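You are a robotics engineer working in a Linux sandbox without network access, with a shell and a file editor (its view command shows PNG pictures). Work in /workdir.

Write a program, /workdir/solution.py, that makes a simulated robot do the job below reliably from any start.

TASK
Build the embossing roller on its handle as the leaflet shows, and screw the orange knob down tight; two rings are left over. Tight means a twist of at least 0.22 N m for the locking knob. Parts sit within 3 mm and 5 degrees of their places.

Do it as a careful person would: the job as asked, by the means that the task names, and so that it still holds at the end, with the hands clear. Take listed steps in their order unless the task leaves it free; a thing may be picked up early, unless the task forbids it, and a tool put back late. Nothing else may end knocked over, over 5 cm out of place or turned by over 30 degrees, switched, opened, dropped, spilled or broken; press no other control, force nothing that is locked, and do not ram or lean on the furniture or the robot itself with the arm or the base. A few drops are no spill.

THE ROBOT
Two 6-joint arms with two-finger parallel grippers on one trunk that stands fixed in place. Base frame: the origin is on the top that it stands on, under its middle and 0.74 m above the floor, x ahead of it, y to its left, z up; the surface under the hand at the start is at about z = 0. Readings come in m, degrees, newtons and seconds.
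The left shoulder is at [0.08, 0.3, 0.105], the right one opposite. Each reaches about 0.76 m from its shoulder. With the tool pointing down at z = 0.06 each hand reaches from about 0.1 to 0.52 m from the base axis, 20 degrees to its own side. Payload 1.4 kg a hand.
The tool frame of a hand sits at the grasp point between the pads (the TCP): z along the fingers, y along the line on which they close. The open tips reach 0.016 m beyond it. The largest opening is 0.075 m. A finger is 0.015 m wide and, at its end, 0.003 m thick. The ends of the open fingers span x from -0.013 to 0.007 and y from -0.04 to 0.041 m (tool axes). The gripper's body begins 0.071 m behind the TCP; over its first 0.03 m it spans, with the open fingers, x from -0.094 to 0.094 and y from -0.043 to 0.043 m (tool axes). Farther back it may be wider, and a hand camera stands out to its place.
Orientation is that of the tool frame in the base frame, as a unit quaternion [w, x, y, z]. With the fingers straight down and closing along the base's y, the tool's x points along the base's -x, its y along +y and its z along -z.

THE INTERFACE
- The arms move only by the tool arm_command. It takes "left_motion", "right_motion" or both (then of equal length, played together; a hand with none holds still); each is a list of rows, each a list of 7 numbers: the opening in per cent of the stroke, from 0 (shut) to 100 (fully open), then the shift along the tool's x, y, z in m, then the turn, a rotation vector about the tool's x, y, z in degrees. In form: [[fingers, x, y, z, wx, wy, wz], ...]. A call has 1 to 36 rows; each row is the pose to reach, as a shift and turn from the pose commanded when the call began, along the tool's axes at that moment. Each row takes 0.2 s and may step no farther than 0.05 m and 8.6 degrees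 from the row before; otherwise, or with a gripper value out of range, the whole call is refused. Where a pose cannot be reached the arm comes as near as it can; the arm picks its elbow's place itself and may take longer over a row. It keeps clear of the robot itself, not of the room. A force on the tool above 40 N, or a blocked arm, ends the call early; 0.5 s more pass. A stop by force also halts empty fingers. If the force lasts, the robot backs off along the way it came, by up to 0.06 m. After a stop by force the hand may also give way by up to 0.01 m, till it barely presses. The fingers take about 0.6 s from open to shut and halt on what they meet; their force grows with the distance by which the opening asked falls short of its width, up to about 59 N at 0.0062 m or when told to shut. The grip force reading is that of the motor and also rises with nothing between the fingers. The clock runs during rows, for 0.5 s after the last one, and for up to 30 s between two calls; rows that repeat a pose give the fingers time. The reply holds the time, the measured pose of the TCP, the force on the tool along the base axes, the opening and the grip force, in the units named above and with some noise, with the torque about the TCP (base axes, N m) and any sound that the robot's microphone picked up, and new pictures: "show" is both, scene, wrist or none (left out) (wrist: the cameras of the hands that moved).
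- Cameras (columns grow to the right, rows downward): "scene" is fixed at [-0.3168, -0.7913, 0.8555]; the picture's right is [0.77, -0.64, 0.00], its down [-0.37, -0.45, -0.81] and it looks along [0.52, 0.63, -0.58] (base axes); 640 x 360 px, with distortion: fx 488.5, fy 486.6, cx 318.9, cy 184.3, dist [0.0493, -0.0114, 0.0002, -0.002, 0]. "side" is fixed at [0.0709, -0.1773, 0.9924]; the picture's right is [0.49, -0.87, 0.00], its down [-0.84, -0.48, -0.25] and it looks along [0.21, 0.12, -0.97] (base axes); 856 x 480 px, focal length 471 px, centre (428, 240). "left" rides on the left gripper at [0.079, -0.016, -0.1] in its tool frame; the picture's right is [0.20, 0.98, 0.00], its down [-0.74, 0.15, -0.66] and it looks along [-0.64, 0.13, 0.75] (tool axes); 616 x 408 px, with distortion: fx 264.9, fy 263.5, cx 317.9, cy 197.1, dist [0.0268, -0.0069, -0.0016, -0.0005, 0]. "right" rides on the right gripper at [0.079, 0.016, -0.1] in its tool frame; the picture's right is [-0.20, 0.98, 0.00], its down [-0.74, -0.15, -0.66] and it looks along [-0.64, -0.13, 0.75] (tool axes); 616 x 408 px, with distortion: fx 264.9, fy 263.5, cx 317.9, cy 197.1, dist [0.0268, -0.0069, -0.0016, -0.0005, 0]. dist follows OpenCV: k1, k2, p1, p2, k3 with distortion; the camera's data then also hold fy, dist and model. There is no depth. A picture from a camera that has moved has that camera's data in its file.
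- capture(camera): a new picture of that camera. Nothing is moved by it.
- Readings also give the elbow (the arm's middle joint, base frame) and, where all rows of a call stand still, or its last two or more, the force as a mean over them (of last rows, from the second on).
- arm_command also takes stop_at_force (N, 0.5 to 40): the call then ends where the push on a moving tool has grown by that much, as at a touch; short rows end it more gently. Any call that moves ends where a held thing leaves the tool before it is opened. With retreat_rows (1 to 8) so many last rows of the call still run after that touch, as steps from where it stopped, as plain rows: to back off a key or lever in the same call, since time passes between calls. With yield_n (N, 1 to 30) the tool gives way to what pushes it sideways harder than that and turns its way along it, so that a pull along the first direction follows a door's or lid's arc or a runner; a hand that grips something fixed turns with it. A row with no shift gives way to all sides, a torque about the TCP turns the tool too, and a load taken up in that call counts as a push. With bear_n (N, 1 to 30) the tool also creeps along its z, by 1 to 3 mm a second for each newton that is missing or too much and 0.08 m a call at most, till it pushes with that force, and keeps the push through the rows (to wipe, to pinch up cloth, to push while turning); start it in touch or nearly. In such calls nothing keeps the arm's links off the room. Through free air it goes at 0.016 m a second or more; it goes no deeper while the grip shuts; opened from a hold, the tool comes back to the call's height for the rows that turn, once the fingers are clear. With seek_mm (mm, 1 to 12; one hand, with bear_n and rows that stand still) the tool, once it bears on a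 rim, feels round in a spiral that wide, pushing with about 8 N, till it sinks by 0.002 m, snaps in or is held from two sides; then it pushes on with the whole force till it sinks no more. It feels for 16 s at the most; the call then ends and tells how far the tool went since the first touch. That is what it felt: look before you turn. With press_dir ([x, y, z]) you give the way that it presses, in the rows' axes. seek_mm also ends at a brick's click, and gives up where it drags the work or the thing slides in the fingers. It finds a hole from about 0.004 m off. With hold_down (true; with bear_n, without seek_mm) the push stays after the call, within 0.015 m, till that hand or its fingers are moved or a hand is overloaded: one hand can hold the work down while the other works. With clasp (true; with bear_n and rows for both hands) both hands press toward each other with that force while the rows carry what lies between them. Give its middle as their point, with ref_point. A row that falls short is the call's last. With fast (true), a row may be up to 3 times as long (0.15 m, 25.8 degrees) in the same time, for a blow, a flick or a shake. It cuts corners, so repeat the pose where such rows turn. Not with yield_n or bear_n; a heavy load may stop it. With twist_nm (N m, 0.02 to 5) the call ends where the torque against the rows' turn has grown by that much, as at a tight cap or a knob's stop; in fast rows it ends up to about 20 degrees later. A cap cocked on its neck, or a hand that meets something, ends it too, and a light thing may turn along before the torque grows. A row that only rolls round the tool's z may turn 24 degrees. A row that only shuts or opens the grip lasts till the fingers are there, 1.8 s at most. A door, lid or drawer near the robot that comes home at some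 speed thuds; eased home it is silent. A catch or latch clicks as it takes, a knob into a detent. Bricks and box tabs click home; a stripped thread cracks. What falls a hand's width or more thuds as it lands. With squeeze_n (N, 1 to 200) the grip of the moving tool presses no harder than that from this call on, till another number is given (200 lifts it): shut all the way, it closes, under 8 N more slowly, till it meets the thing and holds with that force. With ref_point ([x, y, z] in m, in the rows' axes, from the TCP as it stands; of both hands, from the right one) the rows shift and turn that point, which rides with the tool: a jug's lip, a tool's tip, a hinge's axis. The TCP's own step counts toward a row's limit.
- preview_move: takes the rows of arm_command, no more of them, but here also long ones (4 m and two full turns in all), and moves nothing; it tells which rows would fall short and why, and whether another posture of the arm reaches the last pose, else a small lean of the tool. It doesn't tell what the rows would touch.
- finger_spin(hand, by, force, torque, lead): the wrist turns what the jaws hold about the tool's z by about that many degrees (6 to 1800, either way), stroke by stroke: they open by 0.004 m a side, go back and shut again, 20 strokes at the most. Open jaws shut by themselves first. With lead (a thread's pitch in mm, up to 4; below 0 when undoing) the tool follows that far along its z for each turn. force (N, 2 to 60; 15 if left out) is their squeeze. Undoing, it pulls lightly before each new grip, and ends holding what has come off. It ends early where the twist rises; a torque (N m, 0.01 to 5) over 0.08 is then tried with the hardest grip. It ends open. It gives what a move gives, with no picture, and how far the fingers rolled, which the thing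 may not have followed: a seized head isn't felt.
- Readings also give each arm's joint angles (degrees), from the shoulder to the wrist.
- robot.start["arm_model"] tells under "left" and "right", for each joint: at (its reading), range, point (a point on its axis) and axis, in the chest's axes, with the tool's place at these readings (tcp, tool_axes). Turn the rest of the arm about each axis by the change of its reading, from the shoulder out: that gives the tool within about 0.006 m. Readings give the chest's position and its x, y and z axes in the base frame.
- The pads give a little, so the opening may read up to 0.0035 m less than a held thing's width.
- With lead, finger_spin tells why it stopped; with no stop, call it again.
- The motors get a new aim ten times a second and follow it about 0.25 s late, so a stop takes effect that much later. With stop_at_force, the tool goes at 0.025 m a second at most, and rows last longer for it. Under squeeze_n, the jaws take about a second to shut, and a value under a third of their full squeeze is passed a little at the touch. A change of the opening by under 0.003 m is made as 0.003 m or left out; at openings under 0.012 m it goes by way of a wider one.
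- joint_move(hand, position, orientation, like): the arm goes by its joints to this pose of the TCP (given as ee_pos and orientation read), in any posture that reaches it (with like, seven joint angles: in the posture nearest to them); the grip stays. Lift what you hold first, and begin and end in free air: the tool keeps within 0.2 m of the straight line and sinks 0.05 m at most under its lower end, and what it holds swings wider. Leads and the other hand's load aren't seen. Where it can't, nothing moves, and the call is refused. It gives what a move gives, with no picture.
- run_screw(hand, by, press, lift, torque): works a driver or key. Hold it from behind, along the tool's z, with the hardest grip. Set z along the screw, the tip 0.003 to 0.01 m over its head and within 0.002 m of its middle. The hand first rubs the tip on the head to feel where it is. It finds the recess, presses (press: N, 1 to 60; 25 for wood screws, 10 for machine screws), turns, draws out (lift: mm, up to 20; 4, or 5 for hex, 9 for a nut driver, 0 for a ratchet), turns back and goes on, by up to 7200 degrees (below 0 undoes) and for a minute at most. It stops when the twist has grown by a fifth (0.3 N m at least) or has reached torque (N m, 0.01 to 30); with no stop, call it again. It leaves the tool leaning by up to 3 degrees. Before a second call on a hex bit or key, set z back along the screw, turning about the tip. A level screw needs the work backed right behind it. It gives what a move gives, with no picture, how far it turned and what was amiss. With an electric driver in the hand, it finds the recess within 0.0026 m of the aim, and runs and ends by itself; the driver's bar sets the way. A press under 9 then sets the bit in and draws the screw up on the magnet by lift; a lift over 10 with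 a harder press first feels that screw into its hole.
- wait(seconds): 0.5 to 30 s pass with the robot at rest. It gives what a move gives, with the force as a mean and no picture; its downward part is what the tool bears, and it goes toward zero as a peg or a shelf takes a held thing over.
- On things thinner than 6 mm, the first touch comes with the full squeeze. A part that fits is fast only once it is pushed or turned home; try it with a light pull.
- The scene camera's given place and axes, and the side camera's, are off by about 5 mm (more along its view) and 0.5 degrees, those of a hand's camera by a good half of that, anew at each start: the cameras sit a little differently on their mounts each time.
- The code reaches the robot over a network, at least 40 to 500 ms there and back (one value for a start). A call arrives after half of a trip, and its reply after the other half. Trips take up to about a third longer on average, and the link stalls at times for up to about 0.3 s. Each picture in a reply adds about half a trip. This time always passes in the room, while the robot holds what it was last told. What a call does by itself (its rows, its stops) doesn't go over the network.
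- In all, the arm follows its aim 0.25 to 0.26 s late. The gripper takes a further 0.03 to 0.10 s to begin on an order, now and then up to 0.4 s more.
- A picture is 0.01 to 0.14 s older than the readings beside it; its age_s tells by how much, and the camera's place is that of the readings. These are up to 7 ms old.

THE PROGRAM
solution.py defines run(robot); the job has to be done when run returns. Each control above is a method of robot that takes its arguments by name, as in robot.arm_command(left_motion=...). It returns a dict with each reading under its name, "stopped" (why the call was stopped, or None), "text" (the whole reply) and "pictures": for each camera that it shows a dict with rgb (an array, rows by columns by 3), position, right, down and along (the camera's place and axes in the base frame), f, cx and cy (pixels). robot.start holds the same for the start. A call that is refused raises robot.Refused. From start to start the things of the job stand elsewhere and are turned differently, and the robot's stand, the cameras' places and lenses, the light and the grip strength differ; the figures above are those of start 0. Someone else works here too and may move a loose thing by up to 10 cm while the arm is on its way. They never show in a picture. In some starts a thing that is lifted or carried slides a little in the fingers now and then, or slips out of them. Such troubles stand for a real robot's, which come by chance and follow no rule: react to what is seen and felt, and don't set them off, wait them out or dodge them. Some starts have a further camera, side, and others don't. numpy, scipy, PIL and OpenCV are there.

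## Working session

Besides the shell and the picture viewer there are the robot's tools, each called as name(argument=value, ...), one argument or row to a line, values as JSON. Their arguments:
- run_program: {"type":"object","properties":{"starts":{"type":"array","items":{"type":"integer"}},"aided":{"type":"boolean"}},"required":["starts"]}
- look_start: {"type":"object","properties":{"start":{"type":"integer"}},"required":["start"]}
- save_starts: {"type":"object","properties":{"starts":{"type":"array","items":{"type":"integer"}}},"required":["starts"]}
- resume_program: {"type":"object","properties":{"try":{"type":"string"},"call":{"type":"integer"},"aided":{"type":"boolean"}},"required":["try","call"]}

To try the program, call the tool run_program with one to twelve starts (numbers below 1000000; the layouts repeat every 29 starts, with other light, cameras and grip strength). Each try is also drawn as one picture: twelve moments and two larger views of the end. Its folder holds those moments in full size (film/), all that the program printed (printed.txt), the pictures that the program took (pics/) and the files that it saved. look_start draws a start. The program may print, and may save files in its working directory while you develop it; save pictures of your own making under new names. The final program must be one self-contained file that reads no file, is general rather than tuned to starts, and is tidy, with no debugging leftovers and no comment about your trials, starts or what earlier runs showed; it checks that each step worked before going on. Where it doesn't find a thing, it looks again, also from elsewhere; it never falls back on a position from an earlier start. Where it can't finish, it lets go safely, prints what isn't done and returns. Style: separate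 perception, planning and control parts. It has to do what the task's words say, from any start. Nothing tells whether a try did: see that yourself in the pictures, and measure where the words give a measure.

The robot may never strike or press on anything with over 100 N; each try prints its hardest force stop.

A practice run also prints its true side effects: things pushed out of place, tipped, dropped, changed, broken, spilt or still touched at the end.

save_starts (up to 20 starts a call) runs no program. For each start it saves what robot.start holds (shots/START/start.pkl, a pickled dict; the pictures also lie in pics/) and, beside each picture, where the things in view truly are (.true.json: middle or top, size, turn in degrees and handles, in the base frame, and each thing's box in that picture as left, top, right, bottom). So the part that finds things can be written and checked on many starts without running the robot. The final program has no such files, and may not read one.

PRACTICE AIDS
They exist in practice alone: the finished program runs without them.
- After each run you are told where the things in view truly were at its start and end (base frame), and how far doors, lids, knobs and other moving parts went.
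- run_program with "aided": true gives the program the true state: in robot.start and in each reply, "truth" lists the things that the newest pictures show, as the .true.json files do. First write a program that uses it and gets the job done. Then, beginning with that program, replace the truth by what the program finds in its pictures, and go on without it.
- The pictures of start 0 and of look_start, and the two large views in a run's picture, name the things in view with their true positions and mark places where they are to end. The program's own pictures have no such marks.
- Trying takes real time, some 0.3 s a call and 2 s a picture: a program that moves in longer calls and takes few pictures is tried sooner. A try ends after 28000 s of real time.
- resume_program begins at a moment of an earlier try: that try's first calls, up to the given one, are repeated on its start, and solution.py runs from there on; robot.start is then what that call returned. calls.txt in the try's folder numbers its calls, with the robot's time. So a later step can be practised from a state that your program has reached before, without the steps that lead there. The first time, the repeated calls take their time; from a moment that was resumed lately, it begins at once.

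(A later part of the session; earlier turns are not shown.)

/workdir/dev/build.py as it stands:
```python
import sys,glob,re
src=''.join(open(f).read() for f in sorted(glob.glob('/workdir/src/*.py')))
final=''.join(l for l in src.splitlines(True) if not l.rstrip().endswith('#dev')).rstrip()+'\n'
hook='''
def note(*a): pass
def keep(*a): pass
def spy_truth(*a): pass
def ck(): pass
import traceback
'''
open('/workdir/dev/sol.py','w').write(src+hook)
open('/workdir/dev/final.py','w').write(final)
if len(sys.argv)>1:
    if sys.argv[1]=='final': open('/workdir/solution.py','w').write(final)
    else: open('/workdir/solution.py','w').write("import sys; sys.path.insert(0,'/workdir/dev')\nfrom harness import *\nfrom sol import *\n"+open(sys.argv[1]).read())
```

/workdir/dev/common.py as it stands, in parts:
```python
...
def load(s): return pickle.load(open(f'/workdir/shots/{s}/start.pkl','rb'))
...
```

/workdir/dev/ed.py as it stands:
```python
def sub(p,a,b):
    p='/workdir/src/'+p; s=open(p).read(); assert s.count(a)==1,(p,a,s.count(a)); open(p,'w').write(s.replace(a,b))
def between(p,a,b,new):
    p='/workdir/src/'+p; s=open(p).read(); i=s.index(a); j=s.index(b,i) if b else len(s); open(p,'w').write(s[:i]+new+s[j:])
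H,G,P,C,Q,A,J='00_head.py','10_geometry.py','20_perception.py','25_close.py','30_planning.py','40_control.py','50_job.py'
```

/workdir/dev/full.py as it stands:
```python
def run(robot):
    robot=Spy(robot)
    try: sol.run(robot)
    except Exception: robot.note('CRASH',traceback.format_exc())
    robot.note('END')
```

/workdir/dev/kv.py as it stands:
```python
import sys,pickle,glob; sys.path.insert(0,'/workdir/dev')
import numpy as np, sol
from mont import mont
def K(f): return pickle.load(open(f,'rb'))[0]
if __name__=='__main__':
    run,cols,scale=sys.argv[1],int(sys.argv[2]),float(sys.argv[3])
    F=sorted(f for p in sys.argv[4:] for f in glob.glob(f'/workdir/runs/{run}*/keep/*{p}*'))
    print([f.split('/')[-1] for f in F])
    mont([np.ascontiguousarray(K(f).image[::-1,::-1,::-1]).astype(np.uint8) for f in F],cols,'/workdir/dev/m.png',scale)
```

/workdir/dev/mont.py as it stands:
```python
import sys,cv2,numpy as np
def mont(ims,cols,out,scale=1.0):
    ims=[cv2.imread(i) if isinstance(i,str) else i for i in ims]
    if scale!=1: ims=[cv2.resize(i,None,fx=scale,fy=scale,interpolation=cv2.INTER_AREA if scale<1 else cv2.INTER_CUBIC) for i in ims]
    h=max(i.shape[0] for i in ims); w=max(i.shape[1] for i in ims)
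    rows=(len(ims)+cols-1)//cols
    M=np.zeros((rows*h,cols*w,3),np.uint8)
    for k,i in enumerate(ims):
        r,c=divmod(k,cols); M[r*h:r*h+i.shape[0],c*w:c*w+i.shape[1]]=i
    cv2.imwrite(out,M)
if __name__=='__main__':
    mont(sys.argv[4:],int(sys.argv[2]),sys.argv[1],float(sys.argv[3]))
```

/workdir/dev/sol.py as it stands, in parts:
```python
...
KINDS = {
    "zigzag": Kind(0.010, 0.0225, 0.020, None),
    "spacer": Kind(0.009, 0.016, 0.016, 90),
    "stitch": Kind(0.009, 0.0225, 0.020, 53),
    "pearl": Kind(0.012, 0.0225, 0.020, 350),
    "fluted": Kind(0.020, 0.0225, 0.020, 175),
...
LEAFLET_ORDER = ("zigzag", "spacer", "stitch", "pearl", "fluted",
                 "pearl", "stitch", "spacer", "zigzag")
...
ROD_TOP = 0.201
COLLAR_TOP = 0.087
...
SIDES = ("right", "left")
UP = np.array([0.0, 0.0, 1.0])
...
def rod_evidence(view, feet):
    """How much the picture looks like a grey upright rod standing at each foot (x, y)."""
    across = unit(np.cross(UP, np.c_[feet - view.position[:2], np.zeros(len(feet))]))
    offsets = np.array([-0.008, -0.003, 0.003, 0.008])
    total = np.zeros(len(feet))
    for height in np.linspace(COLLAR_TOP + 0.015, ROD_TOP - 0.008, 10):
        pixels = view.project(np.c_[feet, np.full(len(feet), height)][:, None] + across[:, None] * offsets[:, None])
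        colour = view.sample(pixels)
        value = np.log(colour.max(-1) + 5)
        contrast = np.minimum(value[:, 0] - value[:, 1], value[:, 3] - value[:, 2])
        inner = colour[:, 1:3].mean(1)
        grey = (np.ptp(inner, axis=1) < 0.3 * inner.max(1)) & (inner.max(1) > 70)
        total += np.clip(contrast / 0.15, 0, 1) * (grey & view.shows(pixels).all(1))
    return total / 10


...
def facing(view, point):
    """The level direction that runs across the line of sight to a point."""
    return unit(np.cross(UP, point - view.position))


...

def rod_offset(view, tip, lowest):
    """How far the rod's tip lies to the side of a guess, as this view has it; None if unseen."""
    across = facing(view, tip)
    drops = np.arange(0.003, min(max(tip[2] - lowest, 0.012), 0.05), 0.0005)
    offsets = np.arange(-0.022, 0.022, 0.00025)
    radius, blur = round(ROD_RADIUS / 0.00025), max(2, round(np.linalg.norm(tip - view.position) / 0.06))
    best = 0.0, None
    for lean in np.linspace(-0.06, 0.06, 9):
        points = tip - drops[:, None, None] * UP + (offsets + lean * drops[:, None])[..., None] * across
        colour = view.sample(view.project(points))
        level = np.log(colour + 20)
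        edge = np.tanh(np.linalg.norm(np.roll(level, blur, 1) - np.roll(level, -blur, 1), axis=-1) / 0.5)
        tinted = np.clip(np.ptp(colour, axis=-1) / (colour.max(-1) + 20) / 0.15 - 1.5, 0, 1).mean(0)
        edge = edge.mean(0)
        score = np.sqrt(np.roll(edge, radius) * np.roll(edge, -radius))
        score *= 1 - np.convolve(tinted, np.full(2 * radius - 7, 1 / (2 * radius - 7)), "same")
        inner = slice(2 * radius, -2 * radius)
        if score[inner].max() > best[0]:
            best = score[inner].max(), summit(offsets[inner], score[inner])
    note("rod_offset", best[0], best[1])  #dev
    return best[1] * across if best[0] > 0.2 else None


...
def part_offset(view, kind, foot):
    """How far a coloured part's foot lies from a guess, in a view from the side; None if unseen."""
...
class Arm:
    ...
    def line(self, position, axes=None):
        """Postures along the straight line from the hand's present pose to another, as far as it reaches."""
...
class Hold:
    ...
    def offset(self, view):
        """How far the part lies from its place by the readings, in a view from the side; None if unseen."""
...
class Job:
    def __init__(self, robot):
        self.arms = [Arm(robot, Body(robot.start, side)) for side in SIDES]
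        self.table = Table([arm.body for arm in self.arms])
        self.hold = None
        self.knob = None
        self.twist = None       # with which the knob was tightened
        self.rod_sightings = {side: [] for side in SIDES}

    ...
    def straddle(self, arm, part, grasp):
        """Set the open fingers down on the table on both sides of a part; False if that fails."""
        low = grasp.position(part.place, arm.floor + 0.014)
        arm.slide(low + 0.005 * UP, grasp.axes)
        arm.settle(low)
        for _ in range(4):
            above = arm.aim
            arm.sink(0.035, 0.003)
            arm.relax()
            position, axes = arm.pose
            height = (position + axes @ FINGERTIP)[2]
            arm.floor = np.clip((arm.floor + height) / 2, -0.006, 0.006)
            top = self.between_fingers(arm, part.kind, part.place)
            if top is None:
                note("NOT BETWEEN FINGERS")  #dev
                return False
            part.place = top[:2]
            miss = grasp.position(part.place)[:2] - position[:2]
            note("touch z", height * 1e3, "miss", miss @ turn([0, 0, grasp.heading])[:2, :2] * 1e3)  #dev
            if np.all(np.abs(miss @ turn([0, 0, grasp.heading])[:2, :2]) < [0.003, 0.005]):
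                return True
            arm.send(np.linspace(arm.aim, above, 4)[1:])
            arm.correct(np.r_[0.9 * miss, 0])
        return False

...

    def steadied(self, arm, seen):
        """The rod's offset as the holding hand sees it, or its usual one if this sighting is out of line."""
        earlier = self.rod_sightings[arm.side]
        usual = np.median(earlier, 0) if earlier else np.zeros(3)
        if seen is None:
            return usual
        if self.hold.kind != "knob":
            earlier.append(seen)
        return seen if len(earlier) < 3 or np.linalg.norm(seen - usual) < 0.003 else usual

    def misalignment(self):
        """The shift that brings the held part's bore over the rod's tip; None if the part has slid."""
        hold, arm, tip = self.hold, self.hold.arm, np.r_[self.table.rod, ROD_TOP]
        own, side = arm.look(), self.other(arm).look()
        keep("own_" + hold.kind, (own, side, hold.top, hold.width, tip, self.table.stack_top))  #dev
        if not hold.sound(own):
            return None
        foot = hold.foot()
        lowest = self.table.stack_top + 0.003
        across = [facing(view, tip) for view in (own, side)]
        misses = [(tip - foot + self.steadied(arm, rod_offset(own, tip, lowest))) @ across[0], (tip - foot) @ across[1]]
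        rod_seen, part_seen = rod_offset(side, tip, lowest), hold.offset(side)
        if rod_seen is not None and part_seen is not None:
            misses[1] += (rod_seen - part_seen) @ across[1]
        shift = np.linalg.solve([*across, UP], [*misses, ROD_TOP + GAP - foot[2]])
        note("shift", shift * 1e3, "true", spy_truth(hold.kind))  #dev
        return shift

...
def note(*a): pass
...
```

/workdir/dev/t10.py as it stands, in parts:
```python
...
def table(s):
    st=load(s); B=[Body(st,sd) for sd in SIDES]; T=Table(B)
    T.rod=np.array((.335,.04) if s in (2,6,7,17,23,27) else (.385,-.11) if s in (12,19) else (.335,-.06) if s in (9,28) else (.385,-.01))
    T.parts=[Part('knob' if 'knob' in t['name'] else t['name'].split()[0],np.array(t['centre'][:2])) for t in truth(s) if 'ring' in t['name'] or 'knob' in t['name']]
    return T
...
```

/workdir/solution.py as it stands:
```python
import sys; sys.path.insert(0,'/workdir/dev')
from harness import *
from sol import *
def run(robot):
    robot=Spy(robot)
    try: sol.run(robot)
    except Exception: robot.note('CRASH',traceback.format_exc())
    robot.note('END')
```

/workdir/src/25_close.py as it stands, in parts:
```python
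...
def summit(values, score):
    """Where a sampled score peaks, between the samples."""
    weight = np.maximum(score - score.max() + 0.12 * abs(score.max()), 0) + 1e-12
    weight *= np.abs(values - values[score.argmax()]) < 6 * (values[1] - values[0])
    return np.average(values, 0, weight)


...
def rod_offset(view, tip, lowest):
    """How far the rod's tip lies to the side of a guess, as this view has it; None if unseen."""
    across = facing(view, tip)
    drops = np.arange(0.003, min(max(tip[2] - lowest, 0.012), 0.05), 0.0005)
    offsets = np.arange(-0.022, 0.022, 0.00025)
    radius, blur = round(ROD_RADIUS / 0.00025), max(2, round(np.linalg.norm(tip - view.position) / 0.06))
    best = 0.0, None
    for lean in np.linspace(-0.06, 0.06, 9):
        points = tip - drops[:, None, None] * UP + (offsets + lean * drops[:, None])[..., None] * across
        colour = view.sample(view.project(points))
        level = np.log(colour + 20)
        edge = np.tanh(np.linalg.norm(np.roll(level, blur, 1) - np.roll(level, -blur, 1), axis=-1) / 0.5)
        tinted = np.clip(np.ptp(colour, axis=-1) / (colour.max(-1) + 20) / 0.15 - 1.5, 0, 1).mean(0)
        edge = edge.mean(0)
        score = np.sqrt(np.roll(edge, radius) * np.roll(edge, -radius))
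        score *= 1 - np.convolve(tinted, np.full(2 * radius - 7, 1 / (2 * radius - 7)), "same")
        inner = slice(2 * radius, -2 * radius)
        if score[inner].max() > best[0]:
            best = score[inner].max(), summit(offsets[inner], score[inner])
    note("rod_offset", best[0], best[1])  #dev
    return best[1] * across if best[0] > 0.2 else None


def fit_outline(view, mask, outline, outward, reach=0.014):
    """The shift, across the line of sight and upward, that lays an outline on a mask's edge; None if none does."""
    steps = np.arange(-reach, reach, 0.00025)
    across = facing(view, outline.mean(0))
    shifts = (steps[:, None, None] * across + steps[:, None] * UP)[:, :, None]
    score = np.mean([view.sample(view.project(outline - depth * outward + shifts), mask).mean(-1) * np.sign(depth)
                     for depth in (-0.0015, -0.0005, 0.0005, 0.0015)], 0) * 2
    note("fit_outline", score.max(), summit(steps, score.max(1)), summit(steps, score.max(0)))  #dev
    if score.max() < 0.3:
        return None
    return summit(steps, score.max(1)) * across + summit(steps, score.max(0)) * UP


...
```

View /workdir/dev/m.png

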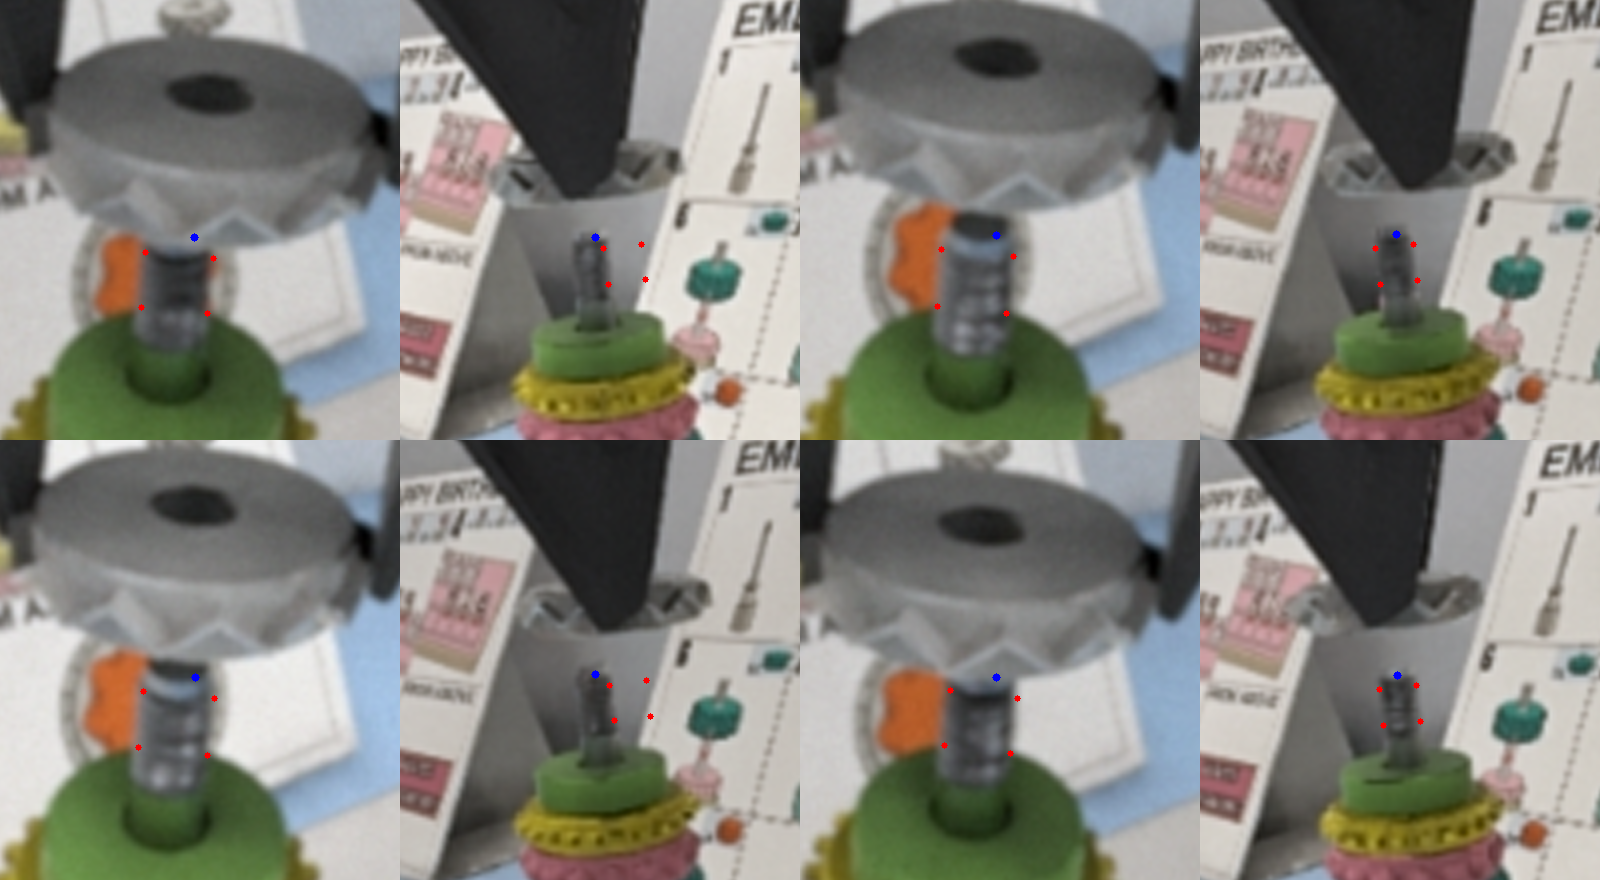

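```bash
cd /workdir/dev; cat > z19.py <<'EOF'
from kv import *
from sol import *
import os
sol.note=lambda *a:None
R=[]
for d in sorted(d for p in sys.argv[1:] for d in glob.glob(f'/workdir/runs/{p}*')):
    rows={}
    for f in sorted(glob.glob(d+'/keep/*own_*')):
        own,side,top,w,tip,st=K(f)
        n=int(np.argmin([abs(COLLAR_TOP+sum(KINDS[k].height for k in LEAFLET_ORDER[:i])-st) for i in range(10)]))
        out=[]
        for v in (own,side):
            o=rod_offset(v,tip,st+.003); a=facing(v,tip)
            r=None
            if n>1 and KINDS[LEAFLET_ORDER[n-1]].hue is not None:
                k=LEAFLET_ORDER[n-1]; r=part_offset(v,k,np.r_[tip[:2],st-KINDS[k].height])
            out+=[np.nan if o is None else o@a*1e3,np.nan if r is None else r@a*1e3]
        R.append((d,f,own.body.side,n,*out))
pickle.dump(R,open('z19.pkl','wb'))
EOF
time python3 z19.py 031 027; python3 - <<'EOF'
import pickle,numpy as np,itertools
R=pickle.load(open('/workdir/dev/z19.pkl','rb'))
print(len(R))
for (d,s),g in itertools.groupby(sorted(R,key=lambda r:(r[0],r[2])),key=lambda r:(r[0],r[2])):
    g=list(g); 
    print(d[-3:],s[0],' '.join(f"{n}:"+'/'.join(f'{r[6]:.0f}' for r in h[:5])+f'({np.median([r[7] for r in h]):.0f})'.replace('(nan)','') for n,h in ((n,list(h)) for n,h in itertools.groupby(g,key=lambda r:r[3]))))
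EOF
```

```text
390
308 l 3:2/2(3) 4:2/2(3) 6:2/2(2) 8:2/2(2)
308 r 0:-1/-1 1:-1/-1 2:-2/-1/-2(-3) 5:-2/-1(-3) 7:-2/-1/-1(-2) 9:-1/-2
310 l 3:1/0(0) 4:0/1/0(1) 6:1/1(1) 7:1/1(2) 8:0/0(1)
310 r 0:-1/-1 1:-1/-1 2:-1/-1(-3) 5:-1/-1(-3) 9:-1/-1
406 l 2:1/2(3) 3:1/2(3) 4:2/2(3) 5:1/2/2/2(2) 8:2/2/2(2) 9:1/2
406 r 0:-2/-1/-1 1:-1/-1 6:-1/-1/-1/-1(-1) 7:-1/-1/-1(-0)
407 l 1:1/1 2:1/1/1(2) 3:1/1(2) 4:1/1(2)
407 r 0:1/1 5:1/1/1(1) 6:1/1(-0) 7:1/1(2) 8:1/1(0) 9:1/1
408 l 2:-0/-1/-1(1) 3:-1/-0(0) 4:-1/0(1) 6:-1/-0/-0/-1/-0(0) 8:-6/-7/1/1/-7(2)
408 r 0:-1/-1/-1 1:-1/-1/-0 5:-1/-1(-2) 7:-1/-1/-1(0) 9:-0/-1
409 l 2:2/3/3(3) 3:3/3(3) 4:3/3/3(3) 5:3/2/2/2/2(3) 6:3/3(4) 8:2/2/2(2) 9:2/2/2
409 r 0:-1/-1/-1 1:-1/-1/-2 7:-2/-2/-2(-2)
410 l 3:2/1/2/2(3) 4:3/2/2/2(2) 5:2/2/1/2(3) 6:3/2/2(3) 8:3/2/1(3) 9:3/2
410 r 0:-2/-2 1:-1/-2/-2 2:-2/-2/-2(-3) 7:-2/-2/-2/-2(-2)
411 l 1:0/1/1 2:0/-0/-0(2) 3:0/0/0/0(2) 4:0/-0(1) 5:0/0(0) 7:0/0(1) 9:-0/-0
411 r 0:-0/-1/-0 6:-0/-1(-1) 8:-1/-1/-1/-0(-1)
412 l 2:3/3(4) 3:3/3/3/3/3(4) 4:5/4(6) 5:7/6/6/6/4(6) 7:4/3/3/3(4)
412 r 0:-0/0 1:-1/-1 6:-1/-1(-1) 8:1/0/1(0) 9:-1/-1/-1
413 l 2:1/0(2) 4:1/1(3) 5:1/1(3) 9:1/0
413 r 0:-1/-1 1:-1/-1/-1 3:-1/-0/-0(-2) 6:-1/0(-0) 7:-1/-1/-1/-1(-2) 8:-0/-1(-1)
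414 l 1:2/2/2/2 2:2/2/1(2) 3:2/2(3) 5:2/2/2(2)
414 r 0:-2/-1/-1/-2 4:-1/-1/-1/-2/-1(-1) 6:-1/-1/-1/-1/-1(-1) 7:-1/-2/-1(-2) 8:-2/-1/-1(-2) 9:-2/-1
415 l 0:1/1 2:1/1(1) 3:1/1(1) 4:1/1/1(2) 7:1/1(1)
415 r 1:2/1 5:1/1(1) 6:1/1/1(1) 8:1/1/1(1) 9:1/2
416 l 1:1/1 2:0/0(1) 3:1/0(2) 4:1/1/1(2) 6:1/1(1)
416 r 0:-1 5:-1/-1/-1(-3) 7:-1/-1/-1(-1) 8:-1/-1/-1(-2) 9:-1/-1
417 l 1:3/2 2:3/2/2(4) 3:2/2/2(4) 4:3/3(3)
417 r 0:-1/-1 5:-2/-2(-3) 6:-1/-2(-3) 7:-1/-1(-2) 8:-2/-2(-3) 9:-2/-1/-2/-1
real	1m59.480s
user	1m27.230s
sys	0m27.253s
```

```bash
cd /workdir/dev; cat > e_13.py <<'EOF'
from ed import *
sub(C,'''def rod_offset(view, tip, lowest):
    """How far the rod's tip lies to the side of a guess, as this view has it; None if unseen."""''',
'''def rod_offset(view, tip, lowest, usual):
    """How far the rod's tip lies to the side of a guess, favouring the usual offset; None if unseen."""''')
sub(C,'''    best = 0.0, None
    for lean''','''    likely = 0.6 + 0.4 * np.exp(-0.5 * ((offsets - usual @ across) / 0.004) ** 2)
    best = 0.0, None
    for lean''')
sub(C,"score = np.sqrt(np.roll(edge, radius) * np.roll(edge, -radius))","score = likely * np.sqrt(np.roll(edge, radius) * np.roll(edge, -radius))")
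sub(C,"if best[0] > 0.2 else None","if best[0] > 0.18 else None")
sub(J,"self.rod_sightings = {side: [] for side in SIDES}","self.rod_sightings = {(holder, viewer): [] for holder in SIDES for viewer in SIDES}")
between(J,"    def steadied(self","    def misalignment",'''    def rod_seen(self, view):
        """The rod's offset in a view; for the holding hand, its usual one if this sighting is out of line."""
        earlier = self.rod_sightings[self.hold.arm.side, view.body.side]
        usual = np.median(earlier, 0) if earlier else np.zeros(3)
        seen = rod_offset(view, np.r_[self.table.rod, ROD_TOP], self.table.stack_top + 0.003, usual)
        if seen is not None and self.hold.kind != "knob":
            earlier.append(seen)
        odd = seen is None or (len(earlier) > 2 and np.linalg.norm(seen - usual) > 0.003)
        return usual if odd and view.body is self.hold.arm.body else seen

''')
sub(J,'''        lowest = self.table.stack_top + 0.003
        across =''','''        across =''')
sub(J,"self.steadied(arm, rod_offset(own, tip, lowest))","self.rod_seen(own)")
sub(J,"rod_seen, part_seen = rod_offset(side, tip, lowest), hold.offset(side)","rod_seen, part_seen = self.rod_seen(side), hold.offset(side)")
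sub(J,'''            arm.floor = np.clip((arm.floor''','''            if height > 0.028:
                note("HELD UP", height)  #dev
                return False
            arm.floor = np.clip((arm.floor''')
EOF
python3 e_13.py; python3 build.py; cat > z20.py <<'EOF'
from kv import *
from sol import *
import types
sol.note=lambda *a:None
old={r[1]:r for r in pickle.load(open('z19.pkl','rb'))}
n=0
for d in sorted({r[0] for r in old.values()}):
    j=Job.__new__(Job); j.rod_sightings={(a,b):[] for a in SIDES for b in SIDES}
    for f in sorted(glob.glob(d+'/keep/*own_*')):
        own,side,top,w,tip,st=K(f)
        j.table=types.SimpleNamespace(rod=tip[:2],stack_top=st)
        j.hold=types.SimpleNamespace(kind=f.split('_')[-1][:-4],arm=types.SimpleNamespace(side=own.body.side,body=own.body))
        for v,o in ((own,old[f][4]),(side,old[f][6])):
            r=j.rod_seen(v); r=np.nan if r is None else r@facing(v,tip)*1e3; n+=1
            if not abs(r-o)<0.4: print(f[14:].replace('keep/',''),'own' if v is own else 'side',f'{o:.1f} -> {r:.1f}')
print(n)
EOF
python3 z20.py
```

```text
027_start308/0082_own_zigzag.pkl side -1.2 -> -0.7
027_start308/0193_own_stitch.pkl side -1.8 -> -1.4
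027_start308/0228_own_pearl.pkl own 3.6 -> 3.2
027_start308/0228_own_pearl.pkl side 2.4 -> 1.9
027_start310/0097_own_zigzag.pkl side -1.3 -> -0.9
027_start310/0238_own_pearl.pkl own 2.0 -> 1.5
027_start310/0238_own_pearl.pkl side 0.6 -> 0.1
027_start310/0290_own_fluted.pkl side 0.7 -> 0.3
027_start310/0373_own_stitch.pkl side 1.0 -> 0.6
027_start310/0408_own_spacer.pkl side 1.2 -> 0.5
031_start406/0058_own_zigzag.pkl side -1.5 -> -1.1
031_start406/0143_own_stitch.pkl side 1.4 -> 0.9
031_start406/0146_own_stitch.pkl side 1.9 -> 1.4
031_start406/0223_own_fluted.pkl side 1.9 -> 1.5
031_start407/0057_own_zigzag.pkl side 1.0 -> 0.5
031_start407/0096_own_spacer.pkl side 1.0 -> 0.5
031_start407/0226_own_fluted.pkl side 1.5 -> 1.0
031_start407/0263_own_pearl.pkl side 1.4 -> 0.9
031_start407/0266_own_pearl.pkl side 1.2 -> 0.8
031_start407/0269_own_pearl.pkl side 1.2 -> 0.8
031_start407/0441_own_knob.pkl own -0.3 -> -0.7
031_start407/0444_own_knob.pkl side 1.3 -> 0.7
031_start408/0152_own_stitch.pkl side -0.8 -> -0.4
031_start408/0155_own_stitch.pkl own 1.4 -> 1.9
031_start408/0191_own_pearl.pkl side -0.6 -> -0.2
031_start408/0230_own_fluted.pkl side -0.7 -> -0.2
031_start408/0438_own_zigzag.pkl side -6.4 -> 1.7
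031_start408/0441_own_zigzag.pkl side -7.1 -> 1.3
031_start408/0450_own_zigzag.pkl side -7.4 -> 0.4
031_start408/0453_own_zigzag.pkl side -7.7 -> 0.5
031_start408/0462_own_zigzag.pkl own 3.7 -> 1.9
031_start408/0462_own_zigzag.pkl side -8.1 -> 0.4
031_start408/0465_own_zigzag.pkl side -7.8 -> 0.6
031_start408/0468_own_zigzag.pkl side -7.6 -> 0.7
031_start408/0479_own_zigzag.pkl side -7.8 -> 0.3
031_start408/0482_own_zigzag.pkl side -7.9 -> 0.3
031_start408/0485_own_zigzag.pkl side -8.1 -> 0.0
031_start408/0488_own_zigzag.pkl side -8.1 -> -0.0
031_start409/0066_own_zigzag.pkl side -1.0 -> -0.5
031_start409/0121_own_spacer.pkl side -1.2 -> -0.8
031_start409/0167_own_stitch.pkl own 3.7 -> 3.2
031_start409/0167_own_stitch.pkl side 2.5 -> 2.1
031_start409/0170_own_stitch.pkl side 2.9 -> 2.5
031_start409/0329_own_pearl.pkl side 2.0 -> 2.4
031_start409/0418_own_spacer.pkl side -1.7 -> -1.2
031_start409/0505_own_knob.pkl own 6.7 -> 4.1
031_start409/0505_own_knob.pkl side 1.7 -> 2.2
031_start410/0066_own_zigzag.pkl side -2.2 -> -1.7
031_start410/0196_own_pearl.pkl own 2.5 -> 1.5
031_start410/0196_own_pearl.pkl side 2.4 -> 1.3
031_start410/0205_own_pearl.pkl side 2.3 -> 1.7
031_start410/0242_own_fluted.pkl side 2.6 -> 2.2
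031_start410/0245_own_fluted.pkl side 2.2 -> 1.8
031_start410/0299_own_pearl.pkl side 1.5 -> 2.0
031_start410/0338_own_stitch.pkl side 2.9 -> 2.5
031_start410/0393_own_spacer.pkl own 0.0 -> -1.4
031_start411/0066_own_zigzag.pkl own -3.4 -> -2.9
031_start411/0163_own_stitch.pkl side -0.0 -> 0.4
031_start411/0166_own_stitch.pkl side -0.1 -> 0.3
031_start411/0330_own_stitch.pkl own -4.2 -> -3.5
031_start412/0149_own_stitch.pkl side 2.7 -> 2.2
031_start412/0196_own_pearl.pkl side 3.2 -> 2.8
031_start412/0244_own_fluted.pkl side 4.8 -> 4.3
031_start412/0283_own_pearl.pkl own 3.3 -> 1.3
031_start412/0283_own_pearl.pkl side 6.5 -> 4.8
031_start412/0286_own_pearl.pkl side 5.7 -> 4.7
031_start412/0289_own_pearl.pkl side 6.1 -> 4.5
031_start412/0292_own_pearl.pkl side 6.3 -> 4.2
031_start412/0428_own_zigzag.pkl side 0.8 -> 0.0
031_start412/0431_own_zigzag.pkl side 0.4 -> 0.0
031_start412/0434_own_zigzag.pkl side 0.7 -> 0.2
031_start412/0473_own_knob.pkl side -1.2 -> -0.7
031_start413/0075_own_zigzag.pkl side -1.2 -> -0.8
031_start414/0065_own_zigzag.pkl own -1.9 -> -1.5
031_start414/0065_own_zigzag.pkl side -1.8 -> -1.3
031_start414/0109_own_spacer.pkl side 1.8 -> 1.3
031_start414/0112_own_spacer.pkl side 2.2 -> 1.8
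031_start414/0296_own_fluted.pkl side -1.7 -> -1.3
031_start414/0345_own_pearl.pkl side 2.2 -> 1.8
031_start414/0487_own_zigzag.pkl own -0.7 -> -1.4
031_start414/0490_own_zigzag.pkl own -0.5 -> -1.7
031_start416/0132_own_stitch.pkl side 0.1 -> 0.6
031_start416/0135_own_stitch.pkl own 1.7 -> 1.2
031_start417/0084_own_zigzag.pkl side -1.3 -> -0.8
031_start417/0122_own_spacer.pkl side 2.7 -> 2.2
780
```

```bash
cd /workdir/dev; cat > e_14.py <<'EOF'
from ed import *
sub(C,'''    likely = 0.6 + 0.4 * np.exp(-0.5 * ((offsets - usual @ across) / 0.004) ** 2)
    best = 0.0, None
''','''    scores = []
''')
sub(C,"score = likely * np.sqrt(","score = np.sqrt(")
between(C,"        inner = slice(2 * radius","\n\ndef fit_outline",'''        scores.append(score * (np.abs(offsets) < 0.013))
    likely = 0.6 + 0.4 * np.exp(-0.5 * ((offsets - usual @ across) / 0.004) ** 2)
    near = np.abs(offsets - offsets[(likely * np.max(scores, 0)).argmax()]) < 0.004
    best = max((score[near] for score in scores), key=np.max)
    note("rod_offset", best.max(), summit(offsets[near], best))  #dev
    return summit(offsets[near], best) * across if best.max() > 0.2 else None
''')
EOF
python3 e_14.py; python3 build.py; sed -n '/^def rod_offset/,/^def fit_outline/p' ../src/25_close.py; python3 z20.py | grep -v "408/04[3-8]"; python3 z20.py | grep -c "408/04[3-8].*side"
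```

```text
def rod_offset(view, tip, lowest, usual):
    """How far the rod's tip lies to the side of a guess, favouring the usual offset; None if unseen."""
    across = facing(view, tip)
    drops = np.arange(0.003, min(max(tip[2] - lowest, 0.012), 0.05), 0.0005)
    offsets = np.arange(-0.022, 0.022, 0.00025)
    radius, blur = round(ROD_RADIUS / 0.00025), max(2, round(np.linalg.norm(tip - view.position) / 0.06))
    scores = []
    for lean in np.linspace(-0.06, 0.06, 9):
        points = tip - drops[:, None, None] * UP + (offsets + lean * drops[:, None])[..., None] * across
        colour = view.sample(view.project(points))
        level = np.log(colour + 20)
        edge = np.tanh(np.linalg.norm(np.roll(level, blur, 1) - np.roll(level, -blur, 1), axis=-1) / 0.5)
        tinted = np.clip(np.ptp(colour, axis=-1) / (colour.max(-1) + 20) / 0.15 - 1.5, 0, 1).mean(0)
        edge = edge.mean(0)
        score = np.sqrt(np.roll(edge, radius) * np.roll(edge, -radius))
        score *= 1 - np.convolve(tinted, np.full(2 * radius - 7, 1 / (2 * radius - 7)), "same")
        scores.append(score * (np.abs(offsets) < 0.013))
    likely = 0.6 + 0.4 * np.exp(-0.5 * ((offsets - usual @ across) / 0.004) ** 2)
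    near = np.abs(offsets - offsets[(likely * np.max(scores, 0)).argmax()]) < 0.004
    best = max((score[near] for score in scores), key=np.max)
    note("rod_offset", best.max(), summit(offsets[near], best))  #dev
    return summit(offsets[near], best) * across if best.max() > 0.2 else None


def fit_outline(view, mask, outline, outward, reach=0.014):
031_start409/0505_own_knob.pkl own 6.7 -> 3.2
780
11
```

```bash
cd /workdir/dev; python3 build.py full.py; rm -rf src_bak_031; cp -r ../src src_bak_031
```

```text
(no output)
```

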